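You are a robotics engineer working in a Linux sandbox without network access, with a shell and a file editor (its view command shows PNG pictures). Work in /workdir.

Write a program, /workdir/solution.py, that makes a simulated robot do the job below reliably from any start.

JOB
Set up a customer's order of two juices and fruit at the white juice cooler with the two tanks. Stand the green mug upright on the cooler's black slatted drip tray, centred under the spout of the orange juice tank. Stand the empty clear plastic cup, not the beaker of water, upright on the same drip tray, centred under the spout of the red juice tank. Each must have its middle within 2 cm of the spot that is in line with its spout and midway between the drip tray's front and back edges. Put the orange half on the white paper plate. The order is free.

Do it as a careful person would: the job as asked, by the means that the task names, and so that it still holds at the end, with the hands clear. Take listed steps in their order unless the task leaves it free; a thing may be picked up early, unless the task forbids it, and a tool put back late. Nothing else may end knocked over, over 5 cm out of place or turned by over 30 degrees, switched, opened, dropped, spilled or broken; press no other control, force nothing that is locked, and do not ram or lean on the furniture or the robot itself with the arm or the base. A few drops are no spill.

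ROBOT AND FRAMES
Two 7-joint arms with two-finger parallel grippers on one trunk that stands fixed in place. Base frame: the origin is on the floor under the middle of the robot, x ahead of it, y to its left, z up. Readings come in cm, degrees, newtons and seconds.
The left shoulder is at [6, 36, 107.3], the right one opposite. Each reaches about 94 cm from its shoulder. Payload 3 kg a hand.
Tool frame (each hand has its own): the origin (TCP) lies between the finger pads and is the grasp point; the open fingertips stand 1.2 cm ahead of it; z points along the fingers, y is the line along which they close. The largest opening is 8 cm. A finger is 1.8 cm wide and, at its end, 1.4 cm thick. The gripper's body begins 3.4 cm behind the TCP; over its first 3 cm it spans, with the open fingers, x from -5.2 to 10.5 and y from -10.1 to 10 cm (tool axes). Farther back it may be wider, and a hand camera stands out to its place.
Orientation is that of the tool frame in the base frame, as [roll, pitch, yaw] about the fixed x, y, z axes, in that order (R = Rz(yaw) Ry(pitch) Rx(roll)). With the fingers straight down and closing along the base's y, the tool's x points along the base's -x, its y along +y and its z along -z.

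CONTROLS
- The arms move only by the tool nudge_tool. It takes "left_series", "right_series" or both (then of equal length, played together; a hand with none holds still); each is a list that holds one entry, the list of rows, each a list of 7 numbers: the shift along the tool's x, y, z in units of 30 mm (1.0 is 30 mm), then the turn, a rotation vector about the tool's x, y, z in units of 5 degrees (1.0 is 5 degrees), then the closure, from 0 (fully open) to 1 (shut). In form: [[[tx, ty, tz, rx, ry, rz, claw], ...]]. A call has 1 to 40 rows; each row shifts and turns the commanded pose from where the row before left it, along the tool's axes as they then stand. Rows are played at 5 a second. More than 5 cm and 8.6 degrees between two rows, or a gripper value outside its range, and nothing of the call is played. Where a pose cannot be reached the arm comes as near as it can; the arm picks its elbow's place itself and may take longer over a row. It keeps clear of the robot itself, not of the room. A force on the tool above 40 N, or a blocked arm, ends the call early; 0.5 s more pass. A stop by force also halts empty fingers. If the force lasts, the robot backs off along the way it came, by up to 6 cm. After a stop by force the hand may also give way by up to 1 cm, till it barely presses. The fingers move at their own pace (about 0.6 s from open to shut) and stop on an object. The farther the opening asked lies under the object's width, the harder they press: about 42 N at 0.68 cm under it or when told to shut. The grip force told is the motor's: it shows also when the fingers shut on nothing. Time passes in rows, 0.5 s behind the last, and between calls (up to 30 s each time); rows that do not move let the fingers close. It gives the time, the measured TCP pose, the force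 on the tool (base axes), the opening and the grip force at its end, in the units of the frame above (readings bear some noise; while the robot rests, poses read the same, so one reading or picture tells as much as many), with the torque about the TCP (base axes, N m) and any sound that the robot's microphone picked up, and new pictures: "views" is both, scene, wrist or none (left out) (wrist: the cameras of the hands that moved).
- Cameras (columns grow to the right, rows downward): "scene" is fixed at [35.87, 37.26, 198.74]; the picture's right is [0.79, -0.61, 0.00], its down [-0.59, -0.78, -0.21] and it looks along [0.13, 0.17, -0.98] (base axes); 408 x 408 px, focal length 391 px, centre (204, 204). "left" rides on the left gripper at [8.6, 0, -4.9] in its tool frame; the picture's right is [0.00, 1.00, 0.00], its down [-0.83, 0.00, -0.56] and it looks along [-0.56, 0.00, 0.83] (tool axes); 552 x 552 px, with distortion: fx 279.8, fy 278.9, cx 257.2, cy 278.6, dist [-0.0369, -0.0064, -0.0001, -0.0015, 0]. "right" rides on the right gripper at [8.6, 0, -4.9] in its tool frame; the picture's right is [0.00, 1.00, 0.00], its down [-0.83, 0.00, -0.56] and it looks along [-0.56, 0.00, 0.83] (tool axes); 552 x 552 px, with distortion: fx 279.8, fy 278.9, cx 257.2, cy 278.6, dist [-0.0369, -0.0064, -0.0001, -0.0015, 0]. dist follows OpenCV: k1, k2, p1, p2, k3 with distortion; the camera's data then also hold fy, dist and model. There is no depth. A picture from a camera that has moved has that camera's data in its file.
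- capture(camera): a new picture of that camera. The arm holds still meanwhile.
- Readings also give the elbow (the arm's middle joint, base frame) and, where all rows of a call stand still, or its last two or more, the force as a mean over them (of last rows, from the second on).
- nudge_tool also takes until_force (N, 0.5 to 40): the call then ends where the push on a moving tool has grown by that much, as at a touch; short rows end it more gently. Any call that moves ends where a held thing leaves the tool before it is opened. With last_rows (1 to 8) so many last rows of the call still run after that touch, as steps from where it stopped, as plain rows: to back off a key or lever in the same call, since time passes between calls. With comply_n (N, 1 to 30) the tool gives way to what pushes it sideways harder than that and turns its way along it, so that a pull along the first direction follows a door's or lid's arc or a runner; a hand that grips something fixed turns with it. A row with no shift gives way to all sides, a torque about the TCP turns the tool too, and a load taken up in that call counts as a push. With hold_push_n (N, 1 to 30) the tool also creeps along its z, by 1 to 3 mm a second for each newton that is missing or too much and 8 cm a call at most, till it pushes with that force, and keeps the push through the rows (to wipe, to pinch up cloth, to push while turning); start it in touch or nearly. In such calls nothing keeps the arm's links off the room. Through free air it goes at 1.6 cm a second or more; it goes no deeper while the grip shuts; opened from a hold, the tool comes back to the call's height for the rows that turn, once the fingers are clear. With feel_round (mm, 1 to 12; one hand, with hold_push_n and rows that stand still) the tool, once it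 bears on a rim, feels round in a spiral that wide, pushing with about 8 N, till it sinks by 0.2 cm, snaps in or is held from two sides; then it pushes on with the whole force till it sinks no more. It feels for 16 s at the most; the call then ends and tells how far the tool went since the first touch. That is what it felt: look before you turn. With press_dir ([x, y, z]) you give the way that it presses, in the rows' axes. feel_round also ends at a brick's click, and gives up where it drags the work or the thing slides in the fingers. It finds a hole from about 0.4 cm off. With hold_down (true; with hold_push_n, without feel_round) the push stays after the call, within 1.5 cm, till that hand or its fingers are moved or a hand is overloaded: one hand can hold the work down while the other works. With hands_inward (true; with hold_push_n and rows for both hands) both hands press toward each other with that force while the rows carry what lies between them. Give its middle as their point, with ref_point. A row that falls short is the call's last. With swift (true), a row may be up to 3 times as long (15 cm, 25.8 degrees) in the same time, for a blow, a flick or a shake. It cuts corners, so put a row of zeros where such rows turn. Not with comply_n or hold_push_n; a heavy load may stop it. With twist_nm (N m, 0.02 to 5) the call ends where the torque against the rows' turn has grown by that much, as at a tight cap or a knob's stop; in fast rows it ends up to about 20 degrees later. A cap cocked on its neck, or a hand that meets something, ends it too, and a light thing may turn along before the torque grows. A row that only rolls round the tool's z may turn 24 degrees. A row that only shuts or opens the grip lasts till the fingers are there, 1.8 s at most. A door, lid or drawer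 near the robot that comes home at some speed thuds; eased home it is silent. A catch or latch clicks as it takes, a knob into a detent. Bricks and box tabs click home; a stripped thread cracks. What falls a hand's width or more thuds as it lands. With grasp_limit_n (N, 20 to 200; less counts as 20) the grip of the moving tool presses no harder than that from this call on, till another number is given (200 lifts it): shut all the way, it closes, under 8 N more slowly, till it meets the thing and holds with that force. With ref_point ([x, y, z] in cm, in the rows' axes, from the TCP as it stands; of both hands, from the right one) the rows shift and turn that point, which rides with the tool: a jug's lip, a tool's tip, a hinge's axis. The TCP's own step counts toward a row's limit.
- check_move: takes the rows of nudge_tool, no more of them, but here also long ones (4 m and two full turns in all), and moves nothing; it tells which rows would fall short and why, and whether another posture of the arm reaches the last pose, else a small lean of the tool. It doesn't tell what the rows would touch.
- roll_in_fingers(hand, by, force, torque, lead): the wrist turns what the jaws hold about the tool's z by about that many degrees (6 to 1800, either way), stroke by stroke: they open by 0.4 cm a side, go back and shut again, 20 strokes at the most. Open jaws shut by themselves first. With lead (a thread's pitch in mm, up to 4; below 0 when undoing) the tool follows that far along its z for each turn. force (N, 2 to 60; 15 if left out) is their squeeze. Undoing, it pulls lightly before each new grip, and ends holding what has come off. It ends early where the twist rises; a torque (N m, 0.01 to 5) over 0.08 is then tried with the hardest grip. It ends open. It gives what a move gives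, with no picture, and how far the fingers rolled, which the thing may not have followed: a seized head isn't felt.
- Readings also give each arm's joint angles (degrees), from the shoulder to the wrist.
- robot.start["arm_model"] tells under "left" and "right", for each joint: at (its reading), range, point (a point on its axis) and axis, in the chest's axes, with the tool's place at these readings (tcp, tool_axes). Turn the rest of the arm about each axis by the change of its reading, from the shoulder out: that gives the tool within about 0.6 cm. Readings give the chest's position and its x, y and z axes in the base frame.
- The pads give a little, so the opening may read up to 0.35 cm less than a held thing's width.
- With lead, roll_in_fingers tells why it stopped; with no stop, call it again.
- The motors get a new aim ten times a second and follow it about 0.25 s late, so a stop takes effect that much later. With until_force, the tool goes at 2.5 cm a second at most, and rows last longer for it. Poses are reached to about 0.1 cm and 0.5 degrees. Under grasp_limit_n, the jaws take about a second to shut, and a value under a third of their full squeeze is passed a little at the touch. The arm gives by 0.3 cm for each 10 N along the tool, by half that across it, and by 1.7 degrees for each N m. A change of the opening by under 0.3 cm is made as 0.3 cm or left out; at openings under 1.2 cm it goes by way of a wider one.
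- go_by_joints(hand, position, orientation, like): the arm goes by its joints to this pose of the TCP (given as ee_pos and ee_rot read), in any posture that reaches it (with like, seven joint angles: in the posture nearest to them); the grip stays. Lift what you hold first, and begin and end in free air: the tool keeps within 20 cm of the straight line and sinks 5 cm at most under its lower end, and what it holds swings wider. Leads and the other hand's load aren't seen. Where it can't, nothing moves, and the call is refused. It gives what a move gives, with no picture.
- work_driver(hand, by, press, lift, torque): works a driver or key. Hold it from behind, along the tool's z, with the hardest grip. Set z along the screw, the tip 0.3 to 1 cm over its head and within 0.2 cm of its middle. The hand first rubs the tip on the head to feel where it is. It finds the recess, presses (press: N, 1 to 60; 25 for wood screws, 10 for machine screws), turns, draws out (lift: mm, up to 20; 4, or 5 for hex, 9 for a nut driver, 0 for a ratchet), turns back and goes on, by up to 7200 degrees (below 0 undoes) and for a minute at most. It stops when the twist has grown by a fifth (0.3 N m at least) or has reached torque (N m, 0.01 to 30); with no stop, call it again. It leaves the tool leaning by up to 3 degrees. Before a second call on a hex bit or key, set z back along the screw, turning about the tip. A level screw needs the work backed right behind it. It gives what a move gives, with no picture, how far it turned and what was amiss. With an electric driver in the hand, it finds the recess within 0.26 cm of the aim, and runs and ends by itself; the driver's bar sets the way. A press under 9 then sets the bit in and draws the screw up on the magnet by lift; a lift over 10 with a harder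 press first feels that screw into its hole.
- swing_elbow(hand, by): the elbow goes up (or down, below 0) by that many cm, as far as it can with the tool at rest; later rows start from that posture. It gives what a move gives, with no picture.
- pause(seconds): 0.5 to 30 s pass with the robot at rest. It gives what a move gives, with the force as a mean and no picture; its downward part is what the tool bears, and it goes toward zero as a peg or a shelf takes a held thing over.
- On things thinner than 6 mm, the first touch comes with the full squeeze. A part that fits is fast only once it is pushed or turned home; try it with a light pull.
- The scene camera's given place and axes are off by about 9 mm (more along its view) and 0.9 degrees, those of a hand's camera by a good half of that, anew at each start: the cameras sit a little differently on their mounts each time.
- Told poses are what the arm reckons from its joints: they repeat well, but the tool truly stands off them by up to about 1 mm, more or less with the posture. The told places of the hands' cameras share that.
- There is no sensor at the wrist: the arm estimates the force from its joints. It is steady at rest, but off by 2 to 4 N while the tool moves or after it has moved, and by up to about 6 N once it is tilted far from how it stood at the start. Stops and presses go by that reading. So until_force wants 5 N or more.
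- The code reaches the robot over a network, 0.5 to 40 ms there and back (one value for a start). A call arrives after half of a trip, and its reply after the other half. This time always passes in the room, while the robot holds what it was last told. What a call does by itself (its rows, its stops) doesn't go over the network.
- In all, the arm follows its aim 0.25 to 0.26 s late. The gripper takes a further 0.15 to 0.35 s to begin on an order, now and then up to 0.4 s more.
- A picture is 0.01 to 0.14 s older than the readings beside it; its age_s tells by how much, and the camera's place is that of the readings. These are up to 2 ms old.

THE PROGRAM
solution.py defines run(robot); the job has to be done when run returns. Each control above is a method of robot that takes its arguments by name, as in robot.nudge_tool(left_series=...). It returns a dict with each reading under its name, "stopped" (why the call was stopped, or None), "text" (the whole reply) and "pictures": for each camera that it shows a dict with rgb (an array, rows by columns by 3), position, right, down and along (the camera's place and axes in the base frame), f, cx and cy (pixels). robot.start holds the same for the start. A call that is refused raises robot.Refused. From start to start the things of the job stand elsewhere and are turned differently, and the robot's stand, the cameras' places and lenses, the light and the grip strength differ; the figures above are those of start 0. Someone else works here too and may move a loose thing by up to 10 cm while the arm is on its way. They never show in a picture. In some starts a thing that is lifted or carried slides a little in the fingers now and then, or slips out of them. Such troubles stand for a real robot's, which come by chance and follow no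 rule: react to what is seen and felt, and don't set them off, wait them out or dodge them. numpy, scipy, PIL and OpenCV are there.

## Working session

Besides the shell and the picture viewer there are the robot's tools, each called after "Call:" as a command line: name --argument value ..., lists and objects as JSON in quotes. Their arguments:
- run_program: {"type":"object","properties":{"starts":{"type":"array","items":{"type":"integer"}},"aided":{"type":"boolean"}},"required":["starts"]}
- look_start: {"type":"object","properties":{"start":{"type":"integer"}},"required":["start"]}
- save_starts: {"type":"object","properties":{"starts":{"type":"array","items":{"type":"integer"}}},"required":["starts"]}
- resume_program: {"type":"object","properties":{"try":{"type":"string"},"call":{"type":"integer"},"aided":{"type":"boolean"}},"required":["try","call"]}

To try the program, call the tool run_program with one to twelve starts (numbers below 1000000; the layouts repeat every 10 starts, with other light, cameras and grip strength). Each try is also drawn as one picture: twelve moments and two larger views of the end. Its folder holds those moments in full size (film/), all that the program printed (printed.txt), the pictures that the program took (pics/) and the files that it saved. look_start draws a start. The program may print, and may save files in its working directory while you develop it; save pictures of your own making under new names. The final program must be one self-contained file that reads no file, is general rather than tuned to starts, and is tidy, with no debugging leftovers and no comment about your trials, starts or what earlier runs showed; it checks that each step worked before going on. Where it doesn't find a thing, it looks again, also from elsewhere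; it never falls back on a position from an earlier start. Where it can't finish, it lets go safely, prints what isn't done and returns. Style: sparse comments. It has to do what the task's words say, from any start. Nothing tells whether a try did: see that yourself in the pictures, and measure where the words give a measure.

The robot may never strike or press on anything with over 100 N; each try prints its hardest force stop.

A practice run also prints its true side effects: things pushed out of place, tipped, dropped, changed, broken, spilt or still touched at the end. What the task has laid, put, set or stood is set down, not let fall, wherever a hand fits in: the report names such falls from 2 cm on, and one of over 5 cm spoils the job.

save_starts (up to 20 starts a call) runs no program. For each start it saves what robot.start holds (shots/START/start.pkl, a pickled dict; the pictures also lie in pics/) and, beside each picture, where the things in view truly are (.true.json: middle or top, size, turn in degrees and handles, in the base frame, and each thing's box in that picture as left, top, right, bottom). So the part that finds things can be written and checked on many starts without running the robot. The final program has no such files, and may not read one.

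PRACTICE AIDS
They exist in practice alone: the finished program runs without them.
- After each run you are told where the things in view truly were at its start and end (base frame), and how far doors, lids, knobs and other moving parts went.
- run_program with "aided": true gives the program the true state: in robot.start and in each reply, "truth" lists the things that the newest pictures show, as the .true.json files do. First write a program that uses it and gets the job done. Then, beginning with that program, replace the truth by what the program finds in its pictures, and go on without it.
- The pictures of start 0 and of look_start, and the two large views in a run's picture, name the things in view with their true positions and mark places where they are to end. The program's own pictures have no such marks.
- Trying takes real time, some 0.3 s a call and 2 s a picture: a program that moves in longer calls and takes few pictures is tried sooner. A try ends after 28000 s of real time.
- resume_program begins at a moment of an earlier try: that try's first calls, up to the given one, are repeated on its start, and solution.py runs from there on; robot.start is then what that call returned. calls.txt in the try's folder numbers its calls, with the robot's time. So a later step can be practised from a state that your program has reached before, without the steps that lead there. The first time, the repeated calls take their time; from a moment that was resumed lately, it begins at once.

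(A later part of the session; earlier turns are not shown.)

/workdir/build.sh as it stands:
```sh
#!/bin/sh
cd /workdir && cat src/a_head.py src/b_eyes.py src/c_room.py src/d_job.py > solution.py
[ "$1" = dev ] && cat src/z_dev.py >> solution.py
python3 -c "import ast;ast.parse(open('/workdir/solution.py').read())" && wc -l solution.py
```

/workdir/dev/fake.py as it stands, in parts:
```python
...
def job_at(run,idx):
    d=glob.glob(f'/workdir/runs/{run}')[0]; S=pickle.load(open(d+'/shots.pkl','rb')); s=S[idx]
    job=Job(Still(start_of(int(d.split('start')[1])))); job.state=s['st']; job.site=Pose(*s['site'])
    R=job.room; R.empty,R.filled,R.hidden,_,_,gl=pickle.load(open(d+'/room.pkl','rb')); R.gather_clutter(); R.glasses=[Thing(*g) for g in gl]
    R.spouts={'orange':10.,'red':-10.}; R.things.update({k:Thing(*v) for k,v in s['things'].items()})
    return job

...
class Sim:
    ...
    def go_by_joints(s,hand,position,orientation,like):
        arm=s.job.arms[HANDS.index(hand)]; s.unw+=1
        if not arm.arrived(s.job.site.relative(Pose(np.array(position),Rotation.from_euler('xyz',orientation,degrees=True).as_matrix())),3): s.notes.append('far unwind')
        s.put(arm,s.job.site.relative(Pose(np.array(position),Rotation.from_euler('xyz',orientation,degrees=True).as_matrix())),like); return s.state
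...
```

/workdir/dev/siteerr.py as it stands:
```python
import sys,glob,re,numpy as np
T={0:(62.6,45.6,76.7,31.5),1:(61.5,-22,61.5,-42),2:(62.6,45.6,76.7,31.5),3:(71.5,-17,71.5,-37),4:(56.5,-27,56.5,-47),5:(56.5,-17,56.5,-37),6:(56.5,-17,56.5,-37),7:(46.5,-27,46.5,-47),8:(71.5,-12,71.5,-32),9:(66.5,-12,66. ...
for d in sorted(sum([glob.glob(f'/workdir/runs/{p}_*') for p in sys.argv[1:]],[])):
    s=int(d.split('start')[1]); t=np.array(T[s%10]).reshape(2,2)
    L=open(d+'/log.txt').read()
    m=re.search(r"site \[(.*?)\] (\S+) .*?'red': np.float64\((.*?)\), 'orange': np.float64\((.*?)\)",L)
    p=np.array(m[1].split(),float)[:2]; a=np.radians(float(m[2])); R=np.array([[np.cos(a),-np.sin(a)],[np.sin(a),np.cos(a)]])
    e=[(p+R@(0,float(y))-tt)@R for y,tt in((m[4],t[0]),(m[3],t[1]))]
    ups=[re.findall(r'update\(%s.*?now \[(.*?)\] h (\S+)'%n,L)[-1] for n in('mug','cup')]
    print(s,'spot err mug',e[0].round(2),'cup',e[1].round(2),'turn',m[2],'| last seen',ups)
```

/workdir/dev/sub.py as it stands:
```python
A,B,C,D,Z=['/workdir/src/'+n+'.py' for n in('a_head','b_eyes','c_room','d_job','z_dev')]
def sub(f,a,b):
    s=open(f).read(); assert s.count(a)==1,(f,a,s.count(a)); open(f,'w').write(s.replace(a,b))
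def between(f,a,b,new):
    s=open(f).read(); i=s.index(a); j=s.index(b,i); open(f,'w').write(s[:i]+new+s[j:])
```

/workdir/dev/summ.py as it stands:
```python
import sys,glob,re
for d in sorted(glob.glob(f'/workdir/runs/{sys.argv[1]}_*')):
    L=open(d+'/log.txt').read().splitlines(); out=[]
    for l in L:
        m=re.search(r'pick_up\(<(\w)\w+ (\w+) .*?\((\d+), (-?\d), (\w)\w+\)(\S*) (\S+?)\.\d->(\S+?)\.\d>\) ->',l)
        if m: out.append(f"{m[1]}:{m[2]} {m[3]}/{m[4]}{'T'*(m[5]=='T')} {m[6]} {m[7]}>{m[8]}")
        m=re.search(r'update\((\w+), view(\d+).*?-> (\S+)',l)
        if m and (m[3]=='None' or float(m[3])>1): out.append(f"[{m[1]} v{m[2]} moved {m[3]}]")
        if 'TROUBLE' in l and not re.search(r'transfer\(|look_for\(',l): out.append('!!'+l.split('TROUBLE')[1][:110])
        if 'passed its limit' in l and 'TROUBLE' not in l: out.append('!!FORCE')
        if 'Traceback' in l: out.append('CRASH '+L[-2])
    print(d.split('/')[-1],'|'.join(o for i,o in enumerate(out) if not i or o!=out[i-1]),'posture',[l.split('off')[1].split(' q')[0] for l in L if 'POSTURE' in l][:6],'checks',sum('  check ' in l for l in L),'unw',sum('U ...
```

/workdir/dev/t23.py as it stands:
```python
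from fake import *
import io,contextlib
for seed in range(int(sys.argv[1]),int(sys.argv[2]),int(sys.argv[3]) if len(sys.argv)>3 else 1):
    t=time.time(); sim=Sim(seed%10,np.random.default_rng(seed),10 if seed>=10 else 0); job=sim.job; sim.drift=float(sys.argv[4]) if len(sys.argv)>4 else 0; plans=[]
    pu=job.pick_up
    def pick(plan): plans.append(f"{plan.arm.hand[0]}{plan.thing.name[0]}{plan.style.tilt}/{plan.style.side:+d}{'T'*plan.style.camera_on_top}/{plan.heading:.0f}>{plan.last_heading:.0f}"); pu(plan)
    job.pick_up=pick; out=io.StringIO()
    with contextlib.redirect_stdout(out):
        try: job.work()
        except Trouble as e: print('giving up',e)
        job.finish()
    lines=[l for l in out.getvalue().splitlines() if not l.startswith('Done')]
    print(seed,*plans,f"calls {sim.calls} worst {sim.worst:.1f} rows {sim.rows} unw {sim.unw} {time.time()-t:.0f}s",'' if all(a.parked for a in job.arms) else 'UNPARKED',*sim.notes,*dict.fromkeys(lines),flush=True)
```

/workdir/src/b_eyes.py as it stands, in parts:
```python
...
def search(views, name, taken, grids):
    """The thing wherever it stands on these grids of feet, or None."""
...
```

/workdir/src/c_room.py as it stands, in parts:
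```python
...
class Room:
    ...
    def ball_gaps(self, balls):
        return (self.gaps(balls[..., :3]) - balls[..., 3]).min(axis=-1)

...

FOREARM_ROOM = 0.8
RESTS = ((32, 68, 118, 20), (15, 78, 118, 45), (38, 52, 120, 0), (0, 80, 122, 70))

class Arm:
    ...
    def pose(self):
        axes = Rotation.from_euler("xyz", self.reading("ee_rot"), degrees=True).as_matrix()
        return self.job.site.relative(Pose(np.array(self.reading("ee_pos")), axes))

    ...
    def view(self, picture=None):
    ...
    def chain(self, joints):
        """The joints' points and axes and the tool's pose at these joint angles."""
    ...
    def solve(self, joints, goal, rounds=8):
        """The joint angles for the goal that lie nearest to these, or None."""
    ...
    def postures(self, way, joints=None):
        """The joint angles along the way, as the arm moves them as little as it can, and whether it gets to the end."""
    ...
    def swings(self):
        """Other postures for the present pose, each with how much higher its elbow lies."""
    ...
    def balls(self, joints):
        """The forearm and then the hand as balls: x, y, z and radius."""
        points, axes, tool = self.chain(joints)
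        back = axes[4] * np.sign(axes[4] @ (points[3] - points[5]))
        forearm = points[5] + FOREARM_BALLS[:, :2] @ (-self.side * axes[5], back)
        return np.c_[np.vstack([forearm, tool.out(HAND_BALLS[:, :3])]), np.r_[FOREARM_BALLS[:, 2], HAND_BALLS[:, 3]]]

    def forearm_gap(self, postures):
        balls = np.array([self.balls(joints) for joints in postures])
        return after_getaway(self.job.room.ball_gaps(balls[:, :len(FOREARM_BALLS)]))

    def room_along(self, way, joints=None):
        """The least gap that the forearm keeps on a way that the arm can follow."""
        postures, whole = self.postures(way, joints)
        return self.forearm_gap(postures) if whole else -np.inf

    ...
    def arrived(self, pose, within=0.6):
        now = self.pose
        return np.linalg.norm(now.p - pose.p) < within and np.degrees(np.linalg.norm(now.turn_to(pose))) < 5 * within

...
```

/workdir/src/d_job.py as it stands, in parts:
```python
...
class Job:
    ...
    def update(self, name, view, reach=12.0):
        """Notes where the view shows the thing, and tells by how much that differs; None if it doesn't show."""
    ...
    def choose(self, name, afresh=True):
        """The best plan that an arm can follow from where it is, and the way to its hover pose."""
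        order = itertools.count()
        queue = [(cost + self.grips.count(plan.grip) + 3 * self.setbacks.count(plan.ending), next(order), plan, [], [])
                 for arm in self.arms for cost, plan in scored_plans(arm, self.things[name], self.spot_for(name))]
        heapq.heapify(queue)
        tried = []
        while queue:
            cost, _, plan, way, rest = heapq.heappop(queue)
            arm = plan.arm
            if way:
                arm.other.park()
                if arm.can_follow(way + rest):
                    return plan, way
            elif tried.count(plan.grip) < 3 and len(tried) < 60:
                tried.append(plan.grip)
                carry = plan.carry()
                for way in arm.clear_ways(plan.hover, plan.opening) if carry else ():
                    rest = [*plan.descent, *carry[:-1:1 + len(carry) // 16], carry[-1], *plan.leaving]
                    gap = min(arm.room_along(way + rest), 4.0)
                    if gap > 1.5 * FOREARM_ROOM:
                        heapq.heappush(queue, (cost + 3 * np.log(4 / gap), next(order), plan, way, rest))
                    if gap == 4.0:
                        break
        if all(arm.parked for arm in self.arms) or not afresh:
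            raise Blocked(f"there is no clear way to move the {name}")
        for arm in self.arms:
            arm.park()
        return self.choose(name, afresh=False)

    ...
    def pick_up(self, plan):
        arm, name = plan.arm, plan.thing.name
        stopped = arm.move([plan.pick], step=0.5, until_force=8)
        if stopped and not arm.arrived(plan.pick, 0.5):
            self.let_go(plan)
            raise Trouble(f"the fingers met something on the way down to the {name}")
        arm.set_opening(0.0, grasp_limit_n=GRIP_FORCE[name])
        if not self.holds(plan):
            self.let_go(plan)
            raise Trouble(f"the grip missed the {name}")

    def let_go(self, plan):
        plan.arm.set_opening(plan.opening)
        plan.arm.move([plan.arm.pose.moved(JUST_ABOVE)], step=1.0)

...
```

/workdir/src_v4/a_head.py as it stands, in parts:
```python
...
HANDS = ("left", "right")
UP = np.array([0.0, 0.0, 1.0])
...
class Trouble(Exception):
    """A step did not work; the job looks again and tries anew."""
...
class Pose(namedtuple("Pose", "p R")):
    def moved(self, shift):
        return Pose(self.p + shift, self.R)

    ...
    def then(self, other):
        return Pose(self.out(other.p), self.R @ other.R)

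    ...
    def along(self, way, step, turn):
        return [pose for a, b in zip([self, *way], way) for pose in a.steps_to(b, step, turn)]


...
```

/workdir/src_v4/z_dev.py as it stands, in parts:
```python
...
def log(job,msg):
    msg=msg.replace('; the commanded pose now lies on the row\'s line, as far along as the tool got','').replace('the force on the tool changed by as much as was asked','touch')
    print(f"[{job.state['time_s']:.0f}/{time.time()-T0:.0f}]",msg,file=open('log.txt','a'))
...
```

```bash
cd /workdir; python3 dev/summ.py 020 | cut -c1-430; python3 dev/siteerr.py 020 | cut -c1-60; grep -c "blocked" runs/020_*/log.txt | grep -v ":0"; echo; grep -v "  check " runs/020_start154/log.txt | awk '/choose\(cup/{f=1} f' | head -75 | cut -c1-175
```

```text
020_start127 r:cup 30/-1  -30>-15|[mug v13 moved 9.52]|l:mug 30/1  0>30|l:orange 0/0  22>22 posture [' 96 gap 17.9'] checks 61 unw 4 swing 0 noroom 0 [232/643] END cup 0.11 mug 1.04 orange 0.85
020_start140 l:cup 30/1  0>15|l:mug 30/1  15>30|[orange v16 moved 6.55]|l:orange 25/0T  0>0|[plate v22 moved 1.07] posture [' 23 gap 13.3'] checks 0 unw 2 swing 0 noroom 0 [187/485] END cup 0.67 mug 1.27 orange 0.49
020_start144 [cup v10 moved 5.96]|r:cup 38/-1  -30>-30|l:mug 38/-1  -75>-45|!! the grip missed the orange|l:orange 38/0T  -30>-22|[plate v22 moved 1.25]|[plate v25 moved 1.20] posture [] checks 0 unw 3 swing 0 noroom 0 [254/705] END cup 0.03 mug 1.07 orange 0.73
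020_start145 r:cup 30/1  15>15|l:mug 30/1  15>30|!! there is no clear way to move the orange|[cup v18 moved 1.01]|l:orange 46/0T  -30>-22|[plate v21 moved 1.19]|[plate v24 moved 1.24] posture [] checks 0 unw 3 swing 0 noroom 0 [236/618] END cup 0.77 mug 0.98 orange 0.63
020_start146 r:cup 30/-1  -75>-15|l:mug 30/1  15>30|l:orange 18/0  0>0 posture [' 19 gap 32.0', ' 115 gap 1.0', ' 0 gap 1.0'] checks 0 unw 4 swing 0 noroom 0 [199/515] END cup 0.03 mug 1.01 orange 0.51
020_start147 r:cup 30/-1  -30>-15|l:mug 30/1  15>30|l:orange 0/0  15>15 posture [' 46 gap 20.1'] checks 65 unw 9 swing 0 noroom 0 [236/644] END cup 0.18 mug 1.01 orange 0.82
020_start154 r:cup 30/1  -15>15|[cup v13 moved None]|!! the cup is not where it was|[cup v14 moved 6.86]|r:cup 30/-1  -30>-15|l:mug 38/-1  -75>-45|l:orange 25/0T  -30>-30 posture [' 49 gap 7.5', ' 23 gap 3.5', ' 2 gap 2.5', ' 0 gap 2.5', ' 20 gap 17.2'] checks 0 unw 4 swing 0 noroom 1 [271/744] END cup 0.63 mug 0.99 orange 0.80
020_start157 r:cup 30/-1  -15>-15|l:mug 30/1  15>30|l:orange 0/0  15>15 posture [' 103 gap 18.0'] checks 60 unw 4 swing 0 noroom 0 [219/617] END cup 0.08 mug 1.06 orange 1.09
020_start164 r:cup 38/1  15>15|l:mug 38/-1  -75>-45|l:orange 25/0T  -30>-30|[plate v19 moved 1.19] posture [' 22 gap 14.5'] checks 8 unw 9 swing 0 noroom 0 [224/594] END cup 0.40 mug 1.22 orange 0.78
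020_start167 r:cup 38/1  30>30|l:mug 30/1  15>15|l:orange 0/0  22>22 posture [' 83 gap 25.7', ' 114 gap 17.0', ' 46 gap 23.3'] checks 2 unw 3 swing 0 noroom 0 [194/547] END cup 0.26 mug 0.99 orange 1.09
020_start177 r:cup 38/1  30>30|l:mug 30/1  15>30|l:orange 0/0  0>0|!! the orange slipped out of the fingers|l:orange 0/0  -7>-7 posture [' 49 gap 16.3', ' 47 gap 19.8', ' 13 gap 11.6'] checks 62 unw 14 swing 0 noroom 0 [257/711] END cup 0.20 mug 1.35 orange 1.06
020_start187 [cup v10 moved 6.79]|r:cup 30/-1  -45>-15|l:mug 30/1  15>15|l:orange 0/0  7>7 posture [' 82 gap 25.7', ' 112 gap 17.1'] checks 2 unw 3 swing 0 noroom 0 [206/572] END cup 0.15 mug 0.97 orange 0.84

[54/140]     choose(cup) -> (<right cup [-0.7 26.2 80. ] h None (30, 1, False) -15.0->15.0>, (P[-13.2  -0.5 108.5], P[-1.8 29.9 99. ]))
[54/143]       right 3 rows -> [-24.6 -30.9 118. ] w 3.65 F [0.2, 0.4, -2.3]  
[56/153]       right 10 rows -> [-12.    2.8 107.5] w 3.65 F [-0.2, -0.5, 1.1]  
[60/158]       right 8 rows -> [-1.9 30.  98.9] w 3.65 F [1.1, 1.6, -0.8]  
[62/159]     update(cup, view8) -> 0.18 now [-0.61 26.36 80.  ] h None miss 36.61
[62/169]       right 7 rows -> [ 0.2 29.6 92.5] w 3.65 F [-0.5, -0.8, 1.5]  
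[66/170]   approach(cup) -> <right cup [-0.6 26.4 80. ] h None (30, 1, False) -15.0->15.0>
[66/176]       right 10 rows -> [ 0.3 29.5 88.1] w 3.65 F [0.2, -1.0, 1.1]  
[69/183]       right 3 rows -> [ 0.3 29.5 88.1] w 0.46 F [0.3, -1.1, 1.3]  
[72/183]   pick_up(<right cup [-0.6 26.4 80. ] h None (30, 1, False) -15.0->15.0>) -> None
[72/186]       right 3 rows -> [ 0.2 29.6 90.3] w 0.46 F [2.1, -0.3, -0.9]  
[73/191]       right 2 rows -> [ 0.2 28.1 91.7] w 0.46 F [2.5, 0.8, 0.2]  
[74/197]       right 6 rows -> [-0.  20.9 94.6] w 0.46 F [-0.4, 0.9, -2.0]  
[76/211]       right 7 rows -> [-0.3 10.7 94.6] w 0.46 F [0.9, 1.9, 0.4]  
[81/226]       right 8 rows -> [-0.7 -0.9 94.7] w 0.46 F [2.1, 0.0, -3.1]  
[86/226]       POSTURE off 49 gap 7.5 q [-35.  -1.  41. 152.  42.  -3. -49.] pred [-84.   1.  89. 153.  36.  -4. -44.] True
[86/235]       right 4 rows -> [-0.8 -6.8 94.5] w 0.46 F [2.2, 1.7, -1.0]  
[89/235]   carry(<right cup [-0.6 26.4 80. ] h None (30, 1, False) -15.0->15.0>, [26]) -> None
[89/235]       NOROOM right [-38.   0.  36. 148.  64.   4. -81.]
[89/235]   lower -> 2.29
[89/252]       right 22 rows -> [-0.  25.3 94.7] w 0.46 F [1.9, -2.1, 0.9]  
[94/258]       right 6 rows -> [ 0.3 29.5 90.4] w 0.46 F [1.8, -0.4, 0.8]  
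[96/267]       right 13 rows -> [ 0.3 29.5 88.1] w 0.46 F [1.6, -0.3, 1.1] stopped in row 11 (right hand): touch 
[98/267]   lower -> 0.09
[98/270]       right 3 rows -> [ 0.3 29.5 88.1] w 3.55 F [1.5, -0.4, 1.1]  
[100/274]       right 5 rows -> [ 0.3 29.4 92.6] w 3.55 F [1.6, -0.4, -1.4]  
[101/274]     let_go(<right cup [-0.6 26.4 80. ] h None (30, 1, False) -15.0->15.0>) -> None
[101/274]   take_back(<right cup [-0.6 26.4 80. ] h None (30, 1, False) -15.0->15.0>, [26]) -> None
[101/274] transfer(cup) TROUBLE the cup could not be lowered to its spot
[101/278]       right 4 rows -> [ -6.5  26.4 103. ] w 3.55 F [2.5, -0.8, -1.2]  
[103/278]   look([-0.5 26.3 83. ], 0, (10, 25, 0), 28) -> view10
[103/279]   update(cup, view10) -> 0.26 now [-0.36 26.13 80.  ] h None miss 36.38
[103/279] look_for(cup) -> None
[103/282]     choose(cup) -> (<right cup [-0.4 26.1 80. ] h None (30, -1, False) -60.0->-15.0>, (P[ -5.4  26.3 101. ], P[-4.2 26.2 99. ]))
[103/284]       right 3 rows -> [ -6.5  26.4 103.1] w 3.55 F [2.4, -0.6, -0.9]  
[105/289]       right 10 rows -> [-4.3 26.2 99. ] w 3.55 F [2.4, 0.4, 1.0]  
[108/290]     update(cup, view11) -> 0.23 now [-0.42 26.35 80.  ] h None miss 36.59
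[108/300]       right 7 rows -> [-3.2 24.7 92.5] w 3.55 F [0.3, 0.7, 1.2]  
[111/304]       right 2 rows -> [-4.3 26.5 99. ] w 3.55 F [-1.2, -0.4, -1.3]  
[112/310]     choose(cup) -> (<right cup [-0.4 26.4 80. ] h None (30, -1, False) -75.0->-15.0>, (P[-4.2 26.9 99. ], P[-4.1 27.4 99. ]))
[112/313]       right 3 rows -> [-4.3 26.4 99. ] w 3.55 F [-1.3, -0.7, -0.7]  
[115/316]       right 2 rows -> [-4.1 27.4 99. ] w 3.55 F [-0.8, -2.0, 0.9]  
[116/317]     update(cup, view13) -> None now [-0.42 26.35 80.  ] h None miss 36.59
[116/317]   approach(cup) TROUBLE the cup is not where it was
[116/317] transfer(cup) TROUBLE the cup is not where it was
[116/325]       right 9 rows -> [ -5.8  26.6 102.1] w 3.55 F [3.0, -0.8, -1.2]  
[119/328]       right 3 rows -> [ -6.3  26.4 103.2] w 3.55 F [2.2, 1.0, 1.0]  
[120/329]   look([-0.4 26.4 83. ], 0, (10, 25, 0), 28) -> view14
[120/329]   update(cup, view14) -> 6.86 now [ 0.21 33.18 80.  ] h None miss 43.39
[120/329] look_for(cup) -> None
[120/335]     choose(cup) -> (<right cup [ 0.2 33.2 80. ] h None (30, -1, False) -30.0->-15.0>, (P[ -4.8  28.9 101.1], P[-3.2 31.3 99. ]))
[120/338]       right 3 rows -> [ -6.4  26.4 103.2] w 3.55 F [2.4, 0.5, 0.7]  
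[123/342]       right 6 rows -> [-3.1 31.2 99. ] w 3.55 F [0.5, 0.6, 0.7]  
[125/343]     update(cup, view15) -> 0.10 now [ 0.11 33.2  80.  ] h None miss 43.40
[125/353]       right 7 rows -> [-1.6 30.4 92.4] w 3.55 F [1.2, -0.1, 1.4]  
[128/354]   approach(cup) -> <right cup [ 0.1 33.2 80. ] h None (30, -1, False) -30.0->-15.0>
[128/360]       right 9 rows -> [-1.5 30.4 88. ] w 3.55 F [-1.1, -0.8, 2.8]  
[130/367]       right 3 rows -> [-1.5 30.4 88. ] w 0.49 F [-1.0, -0.8, 2.9]  
[133/367]   pick_up(<right cup [ 0.1 33.2 80. ] h None (30, -1, False) -30.0->-15.0>) -> None
[133/370]       right 3 rows -> [-1.5 30.4 90.4] w 0.49 F [-0.2, -1.6, 0.0]  
[134/380]       right 5 rows -> [-1.5 22.8 91.6] w 0.49 F [0.4, -0.3, -2.6]  
[138/386]       right 7 rows -> [-1.2 13.8 94.7] w 0.49 F [-0.4, 1.8, -0.6]  
[140/398]       right 6 rows -> [-1.2  4.7 94.6] w 0.47 F [0.4, 2.1, 0.0]  
[144/412]       right 6 rows -> [-1.  -4.2 94.6] w 0.47 F [0.9, 0.3, -0.5]  
[148/426]       right 6 rows -> [ -0.9 -13.2  94.6] w 0.47 F [1.7, 2.6, 0.0]  
[152/426]       POSTURE off 23 gap 3.5 q [-53.   2.  44. 147.  51.   1. -44.] pred [-77.   4.  67. 149.  42.  -1. -37.] True
[152/426]   carry(<right cup [ 0.1 33.2 80. ] h None (30, -1, False) -30.0->-15.0>, [30]) -> None
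[152/435]       right 13 rows -> [ -0.8 -13.2  92.4] w 0.47 F [2.2, -1.6, 1.3] stopped in row 11 (right hand): touch 
[155/435]       POSTURE off 2 gap 2.5 q [-54.   8.  46. 146.  55.  -4. -50.] pred [-55.   9.  48. 146.  56.  -6. -51.] True
[155/435]   lower -> 0.24
[155/439]       right 3 rows -> [ -0.8 -13.2  92.4] w 3.57 F [2.3, -1.7, 1.4]  
[157/439]       POSTURE off 0 gap 2.5 q [-54.   8.  46. 146.  55.  -4. -50.] pred [-54.   8.  46. 146.  55.  -4. -50.] True
[157/442]       right 5 rows -> [ -0.8 -13.2  96.9] w 3.57 F [2.1, -0.4, -1.1]  
[159/442]   let_go(<right cup [ 0.1 33.2 80. ] h None (30, -1, False) -30.0->-15.0>) -> None
[159/443]   update(cup, view17, 5.00) -> 0.63 now [  0.63 -10.    84.2 ] h None miss 0.63Traceback (most recent call last):
  File "/workdir/dev/siteerr.py", line 7, in <module>
    p=np.array(m[1].split(),float)[:2]; a=np.radians(float(m[2])); R=np.array([[np.cos(a),-np.sin(a)],[np.sin(a),np.cos(a)]])
               ~^^^
TypeError: 'NoneType' object is not subscriptable
```

```bash
cd /workdir; grep -v "  check " runs/020_start146/log.txt | grep -B14 -A8 "off 115" | cut -c1-185; echo; grep -v "  check " runs/020_start144/log.txt | grep -B14 -A9 -m1 "TROUBLE" | cut -c1-185; cd dev; cat > t47.py <<'EOF'
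from fake import *
job=job_at('020_start154',9); arm=job.arms[1]
def at(q):
    P=job.site.then(arm.chain(np.array(q,float))[2]); job.state=dict(job.state)
    job.state.update({'right_ee_pos':P.p.tolist(),'right_ee_rot':Rotation.from_matrix(P.R).as_euler('xyz',degrees=True).tolist(),'right_joint angles':list(q)})
at([-38,0,36,148,64,4,-81]); print(arm.pose.p)
P,ok=arm.postures(arm.pose.along([arm.pose.moved(-3*UP)],.25,1)); print(ok)
for q in P[::2]: print(q.round(0), job.room.ball_gaps(arm.balls(q)[:7]).round(1))
print([(round(r,1),q.round(0),round(arm.forearm_gap([q]),1)) for r,q in arm.swings()])
EOF
OMP_NUM_THREADS=1 python3 t47.py
```

```text
[66/173]       right 4 rows -> [ 4.2 29.7 99. ] w 3.58 F [-1.5, 1.0, 0.0]  
[68/174]     update(cup, view10) -> 0.15 now [ 8.02 28.76 80.  ] h None miss 39.80
[68/181]       right 7 rows -> [ 4.8 27.9 92.5] w 3.58 F [0.7, 1.5, -0.3]  
[71/183]   approach(cup) -> <right cup [ 8.  28.8 80. ] h None (30, -1, False) -75.0->-15.0>
[71/188]       right 9 rows -> [ 4.9 27.9 87.9] w 3.58 F [-0.6, 2.0, 0.8]  
[74/194]       right 3 rows -> [ 4.9 27.9 87.9] w 0.51 F [-0.5, 2.2, 1.4]  
[77/194]   pick_up(<right cup [ 8.  28.8 80. ] h None (30, -1, False) -75.0->-15.0>) -> None
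[77/198]       right 3 rows -> [ 4.8 27.8 90.4] w 0.51 F [1.3, 1.4, -0.9]  
[78/217]       right 11 rows -> [-5.7 23.4 91.6] w 0.51 F [0.9, 2.0, 2.0]  
[84/229]       right 15 rows -> [-4.8  1.9 94.6] w 0.51 F [1.2, 2.5, -0.7]  
[88/236]       right 10 rows -> [ -3.9 -13.   94.7] w 0.51 F [1.2, 2.5, -0.6]  
[90/241]       right 2 rows -> [ -0.9 -13.3  94.6] w 0.51 F [1.6, 2.6, 1.2]  
[92/241]   carry(<right cup [ 8.  28.8 80. ] h None (30, -1, False) -75.0->-15.0>, [37]) -> None
[92/255]       right 13 rows -> [ -0.8 -13.1  92.2] w 0.51 F [0.6, 0.6, 0.8] stopped in row 12 (right hand): touch 
[97/255]       POSTURE off 115 gap 1.0 q [-96. -27. 102. 144.  94.  17. -58.] pred [-164.   -5.  154.  154.  -22.  -10.   30.] True
[97/255]   lower -> -0.02
[97/259]       right 3 rows -> [ -0.8 -13.1  92.2] w 3.62 F [0.7, 0.6, 1.0]  
[98/259]       POSTURE off 0 gap 1.0 q [-96. -27. 102. 144.  94.  17. -58.] pred [-96. -27. 102. 144.  94.  17. -58.] True
[98/262]       right 5 rows -> [ -0.9 -13.1  96.7] w 3.62 F [2.2, 0.9, -0.7]  
[100/262]   let_go(<right cup [ 8.  28.8 80. ] h None (30, -1, False) -75.0->-15.0>) -> None
[100/263]   update(cup, view12, 5.00) -> 0.03 now [-0.   -9.97 84.2 ] h None miss 0.03
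[100/263] transfer(cup) -> None
[100/273]       right 11 rows -> [-22.3 -38.8 116.2] w 3.62 F [1.3, -0.5, 1.0]  

[155/443] transfer(mug) -> None
[155/448]     choose(orange) -> (<left orange [32.5 55.4 80. ] h None (18, 0, False) -37.5->-37.5>, (P[-14.    8.4  96.8], P[-14.   32.9  96.8], P[-14.   57.3  96.8], P[30.  57.3 94.1])
[155/451]       left 3 rows -> [-2.9  8.4 96.8] w 8.0 F [0.0, -0.6, -2.2]  
[158/456]       left 10 rows -> [-14.   32.9  96.8] w 8.0 F [-0.7, -0.2, -1.9]  
[161/461]       left 10 rows -> [-3.  57.4 96.2] w 8.0 F [-1.3, -0.4, -0.1]  
[164/467]       left 9 rows -> [30.  57.2 94.3] w 8.0 F [-2.2, -0.1, -0.8]  
[166/468]     update(orange, view17) -> 0.31 now [32.78 55.53 80.  ] h None miss 29.43
[166/477]       left 9 rows -> [32.9 55.7 86.2] w 8.0 F [-1.5, -0.5, -1.3]  
[171/479]   approach(orange) -> <left orange [32.8 55.5 80. ] h None (18, 0, False) -37.5->-37.5>
[171/484]       left 10 rows -> [32.7 55.6 83.4] w 8.0 F [-0.5, 0.3, -2.0]  
[173/494]       left 3 rows -> [32.7 55.6 84.3] w 2.43 F [-0.9, -0.7, 4.0] stopped in row 3 (left hand): the held thing left the tool; the commanded pose is now the measured one 
[176/500]       left 3 rows -> [32.7 55.6 84.2] w 7.96 F [-1.2, -0.2, -0.3]  
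[179/503]       left 5 rows -> [32.8 55.6 88.6] w 7.96 F [-1.1, 0.4, -1.0]  
[180/503]     let_go(<left orange [32.8 55.5 80. ] h None (18, 0, False) -37.5->-37.5>) -> None
[180/503]   pick_up(<left orange [32.8 55.5 80. ] h None (18, 0, False) -37.5->-37.5>) TROUBLE the grip missed the orange
[180/503] transfer(orange) TROUBLE the grip missed the orange
[180/507]       left 4 rows -> [25.5 55.6 96.8] w 7.96 F [-0.4, 1.0, -0.9]  
[182/510]       left 2 rows -> [ 21.9  55.6 100.9] w 7.96 F [-1.3, 0.3, -1.4]  
[183/512]   look([32.8 55.5 83. ], 0, (10, 25, 0), 28) -> view19
[183/512]   update(orange, view19) -> 0.81 now [33.34 54.94 80.  ] h None miss 29.90
[183/512] look_for(orange) -> None
[183/518]     choose(orange) -> (<left orange [33.3 54.9 80. ] h None (38, 0, True) -30.0->-22.5>, (P[ 21.9  55.6 100.9], P[ 24.9  56.8 100.9], P[ 28.   58.  100.9], P[28.  58.  92.6]))
[183/520]       left 3 rows -> [ 21.9  55.6 100.9] w 7.96 F [-1.0, 0.5, -1.2]  
[186/524]       left 3 rows -> [ 22.3  55.9 101. ] w 7.96 F [-0.8, -0.1, -1.9]  
[-1.18 -7.42 94.39]
True
[-38   0  36 148  64   4 -81] 3.2
[-38.   1.  36. 148.  66.   3. -83.] 2.9
[-38.   2.  36. 147.  68.   2. -85.] 2.5
[-38.   3.  37. 147.  70.   2. -88.] 2.1
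[-38.   4.  37. 146.  73.   1. -90.] 1.7
[-38.   6.  37. 145.  76.   0. -93.] 1.2
[-39.   7.  38. 145.  79.  -1. -97.] 0.7
[]
```

```bash
cd /workdir/dev; cat > t48.py <<'EOF'
from fake import *
import re,collections
T=collections.defaultdict(list); short=[]
for d in sorted(glob.glob('/workdir/runs/01[6789]_*')+glob.glob('/workdir/runs/020_*')):
    L=open(d+'/log.txt').read().splitlines(); S=None; n=int(d.split('start')[1])
    for i,l in enumerate(L):
        m=re.search(r'let_go\(<(\w+) (cup|mug) .*?\((\d+), (-?\d), \w+\) (\S+)->(\S+)>',l); m2=m and re.search(r'update\(\w+, view(\d+), 5',L[i+1])
        if m2:
            job=job_at(d.split('/')[-1],int(m2[1])); arm=job.arms[HANDS.index(m[1])]
            q=arm.solve(arm.joints,arm.pose.moved(-4.5*UP),20)
            T[(m[1],m[2],int(m[3]),int(m[4]),float(m[6]))].append(f"{n}:{job.room.ball_gaps(arm.balls(arm.joints)[:7]):.1f}")
        m=re.search(r'pick_up\(<(\w+) orange .*?\((\d+), ',l)
        if m:
            z=[float(re.search(r'-> \[(.*?)\]',x)[1].split()[2]) for x in L[i-3:i] if ' rows -> ' in x]; t=np.radians(int(m[2]))
            if 'TROUBLE' not in l: short.append((round(z[-2]-(80.2+1.2*np.cos(t)+0.9*np.sin(t)),1),n))
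for k in sorted(T): print(k,*T[k])
print(sorted(short)[-8:])
EOF
OMP_NUM_THREADS=1 python3 t48.py
```

```text
('left', 'cup', 30, 1, 15.0) 72:10.1 100:11.4 102:10.7 110:10.7 112:10.5 120:10.8 122:10.5 140:10.6
('left', 'cup', 38, -1, -30.0) 70:14.6
('left', 'mug', 30, -1, -30.0) 69:11.8 70:13.3 114:9.0
('left', 'mug', 30, 1, 15.0) 63:8.7 73:8.6 103:8.9 113:8.8 117:11.0 123:8.7 128:8.4 137:11.1 167:11.0 187:11.3
('left', 'mug', 30, 1, 30.0) 65:11.5 68:9.1 72:5.9 100:7.3 102:7.5 105:11.6 106:6.5 107:10.8 108:9.0 109:8.0 110:7.5 112:7.7 115:10.6 116:11.3 118:8.8 119:7.7 120:7.4 122:7.5 125:11.4 126:11.3 127:10.5 129:7.9 127:11.2 140:7.8 145:11.5 146:6.4 147:11.3 157:10.9 177:10.9
('left', 'mug', 38, -1, -45.0) 124:11.5 134:11.6 144:11.6 154:11.5 164:11.6
('right', 'cup', 30, -1, -15.0) 65:10.2 68:11.3 108:11.4 115:12.3 118:11.4 123:6.1 127:4.6 128:11.4 137:5.5 127:6.7 146:3.2 147:7.1 154:4.2 157:6.7 187:5.5
('right', 'cup', 30, 1, 15.0) 63:6.6 69:8.4 71:13.0 73:6.8 101:13.0 103:7.1 104:4.7 105:7.6 109:8.5 111:13.1 113:7.0 116:6.0 119:8.4 125:8.0 129:8.2 134:3.6 145:7.5
('right', 'cup', 38, -1, -30.0) 106:5.2 107:9.5 114:11.6 117:7.5 121:13.3 126:12.1 144:11.5
('right', 'cup', 38, 1, 15.0) 124:10.3 164:10.0
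('right', 'cup', 38, 1, 30.0) 167:8.4 177:8.1
('right', 'cup', 38, 1, 45.0) 127:7.6
('right', 'mug', 30, 1, 15.0) 104:10.8
('right', 'mug', 30, 1, 30.0) 71:9.7 101:9.4 111:9.6 114:9.8 121:9.7
[(np.float64(0.0), 187), (np.float64(0.1), 73), (np.float64(0.1), 106), (np.float64(0.1), 112), (np.float64(0.1), 118), (np.float64(0.1), 137), (np.float64(0.1), 145), (np.float64(0.1), 177)]
```

```bash
cd /workdir/dev; python3 - <<'EOF'
from sub import *
sub(C,"FOREARM_ROOM = 0.8\n","FOREARM_ROOM, AMPLE_ROOM = 0.8, 7.0\n")
sub(D,"gap = min(arm.room_along(way + rest), 4.0)","gap = min(arm.room_along(way + rest), AMPLE_ROOM)")
sub(D,"cost + 3 * np.log(4 / gap)","cost + 3 * np.log(AMPLE_ROOM / gap)")
sub(D,"if gap == 4.0:","if gap == AMPLE_ROOM:")
sub(D,'''        if stopped and not arm.arrived(plan.pick, 0.5):
            self.let_go(plan)
            raise Trouble(f"the fingers met something on the way down to the {name}")
''','''        if not arm.arrived(plan.pick, 0.5 if stopped else 0.9):
            self.let_go(plan)
            raise Trouble(f"the fingers did not get down to the {name}")
''')
EOF
awk 'length>120' ../src/[a-d]_*.py; export OMP_NUM_THREADS=1; (timeout 560 python3 t23.py 0 10 > o1.txt 2>&1;  timeout 300 python3 t23.py 10 20 >> o1.txt 2>&1 ) & timeout 560 python3 t23.py 20 40 1 1.0 > o2.txt 2>&1; wait; sed 's/far unwind //g' o1.txt o2.txt | cut -c1-250
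```

```text
0 lc30/+1/0>15 lm30/+1/30>30 lo0/+0/8>0 calls 57 worst 7.1 rows 381 unw 7 9s  far unwind
1 rc38/-1/-30>-30 rm30/+1/30>30 lo25/+0T/8>0 calls 61 worst 7.7 rows 472 unw 4 12s 
2 lc30/+1/15>15 lm30/+1/15>30 lo18/+0/0>0 calls 55 worst 7.7 rows 386 unw 2 7s 
3 rc30/+1/15>15 lm30/+1/0>15 lo25/+0T/-8>-8 calls 64 worst 8.2 rows 486 unw 4 8s 
4 rc30/+1/-30>15 lm38/-1/-75>-45 lo25/+0T/-30>-30 calls 66 worst 8.4 rows 472 unw 4 12s 
5 rc30/+1/15>15 lm30/+1/15>30 lo46/+0T/-30>-22 calls 64 worst 5.3 rows 466 unw 4 9s 
6 rc38/-1/-75>-30 lm30/+1/15>30 lo18/+0/0>0 calls 62 worst 4.7 rows 449 unw 3 17s 
7 rc38/-1/-30>-30 lm30/+1/15>30 lo0/+0/22>22 calls 63 worst 7.9 rows 424 unw 2 19s 
8 rc30/-1/-15>-15 lm30/+1/15>15 lo0/+0/0>0 calls 60 worst 7.8 rows 428 unw 4 9s 
9 rc30/+1/-15>15 lm30/+1/30>30 lo25/+0T/30>0 calls 62 worst 6.8 rows 459 unw 5 9s 
10 lc30/+1/0>15 lm30/+1/30>30 lo0/+0/8>0 calls 60 worst 7.1 rows 386 unw 7 8s  moved plate [ 4. 70.] far unwind
11 rc38/-1/-30>-30 rm30/+1/30>30 lo25/+0T/8>0 calls 63 worst 7.7 rows 479 unw 4 15s  moved cup [ 0. 35.]
12 lc30/+1/15>15 lm30/+1/15>30 lo0/+0/8>0 calls 57 worst 7.7 rows 390 unw 2 9s  moved orange [24. 70.]
13 rc30/+1/15>15 lm30/+1/0>15 lo25/+0T/-8>-8 calls 67 worst 8.2 rows 490 unw 5 8s  moved plate [ 7. 69.]
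14 rc30/+1/15>15 lm38/-1/-75>-45 lo25/+0T/-30>-30 calls 69 worst 5.0 rows 485 unw 4 12s  moved cup [-1. 33.]
15 rc30/+1/15>15 lm30/+1/15>30 lo46/+0T/-30>-22 calls 67 worst 5.3 rows 470 unw 3 9s  moved plate [ 4. 73.]
16 rc38/-1/-75>-30 lm30/+1/15>30 lo25/+0T/-15>-15 calls 69 worst 4.7 rows 501 unw 4 17s  moved orange [32. 59.]
17 rc38/-1/-30>-30 lm30/+1/15>30 lo0/+0/22>22 calls 64 worst 7.9 rows 428 unw 2 20s  moved orange [22. 60.]
18 rc30/-1/-15>-15 lm30/+1/15>15 lo0/+0/0>0 calls 63 worst 7.8 rows 432 unw 4 9s  moved plate [ 9. 73.]
19 rc30/+1/-15>15 lm30/+1/30>30 lo25/+0T/-15>-15 calls 64 worst 7.1 rows 470 unw 5 10s  moved orange [23. 77.]
20 lc30/+1/0>15 lm38/+1/0>15 lo0/+0/8>0 calls 59 worst 6.7 rows 386 unw 2 13s  moved plate [ 7. 68.]
21 rc38/-1/-30>-30 lm30/+1/15>30 lo25/+0T/8>0 calls 65 worst 7.2 rows 477 unw 3 14s  moved mug [-0. 56.]
22 lc30/+1/15>15 lm30/+1/15>30 lo18/+0/0>0 calls 61 worst 4.8 rows 390 unw 2 7s  moved plate [-1. 77.]
23 rc38/+1/60>30 lm30/+1/0>15 lo25/+0T/-8>-8 calls 68 worst 7.8 rows 502 unw 4 12s  moved cup [ 2. 45.]
24 rc30/+1/-30>15 lm30/+1/0>15 lo25/+0T/-30>-30 calls 80 worst 7.0 rows 532 unw 4 15s  moved mug [ 6. 31.] swingl0 FELL SHORT FELL SHORT Starting over: the left hand did not get there (out of reach).
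25 rc30/+1/15>15 lm30/+1/15>30 lo46/+0T/-22>-22 calls 64 worst 7.1 rows 467 unw 3 12s  moved orange [40. 59.]
26 rc38/-1/-75>-30 lm30/+1/15>30 lo18/+0/0>0 calls 66 worst 6.1 rows 457 unw 3 18s  moved plate [ 3. 62.]
27 rc38/-1/-30>-30 lm30/+1/15>30 lo0/+0/52>22 calls 64 worst 7.3 rows 431 unw 3 39s  moved cup [ 3. 29.]
28 rc30/-1/-15>-15 lm30/+1/15>15 lo0/+0/0>0 calls 62 worst 6.4 rows 441 unw 3 11s  moved orange [-1. 44.]
29 rc30/+1/-15>15 lm30/+1/30>30 lo25/+0T/30>0 calls 65 worst 6.3 rows 463 unw 3 8s  moved plate [ 5. 74.]
30 lc38/-1/-30>-30 lm30/+1/15>30 lo0/+0/8>0 calls 59 worst 5.9 rows 391 unw 2 12s  moved cup [ 5. 28.]
31 rc38/-1/-30>-30 lm30/+1/15>15 lo25/+0T/22>0 calls 65 worst 8.0 rows 473 unw 3 13s  moved orange [28. 63.]
32 lc30/+1/15>15 lm30/+1/15>30 lo18/+0/0>0 calls 61 worst 4.8 rows 391 unw 2 6s  moved plate [ 8. 78.]
33 rc30/+1/15>15 lm30/+1/0>15 lo25/+0T/-8>-8 calls 68 worst 8.6 rows 490 unw 3 8s  moved plate [ 7. 74.]
34 rc30/+1/15>15 lm38/-1/-75>-45 lo25/+0T/-30>-30 calls 69 worst 8.6 rows 493 unw 4 13s  moved cup [-1. 35.]
35 rc30/-1/-45>-15 lm30/+1/15>30 lo46/+0T/-30>-22 calls 73 worst 4.5 rows 506 unw 4 14s  moved cup [ 7. 31.] swingl-1 swingl-3 swingl1
36 rc38/-1/-75>-30 lm30/+1/15>30 lo18/+0/0>0 calls 65 worst 5.8 rows 472 unw 2 19s  moved mug [16. 42.]
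37 rc38/-1/-30>-15 lm30/+1/15>30 lo0/+0/52>22 calls 64 worst 7.3 rows 431 unw 3 41s  moved cup [ 6. 29.]
38 rc30/-1/-15>-15 lm30/+1/15>15 lo0/+0/0>0 calls 63 worst 7.0 rows 436 unw 3 9s  moved cup [ 1. 32.]
39 rc30/+1/-15>15 lm30/+1/30>30 lo25/+0T/30>0 calls 65 worst 6.3 rows 462 unw 4 9s  moved plate [11. 67.]
```

```bash
cd /workdir; ./build.sh dev
```

```text
1560 solution.py
```

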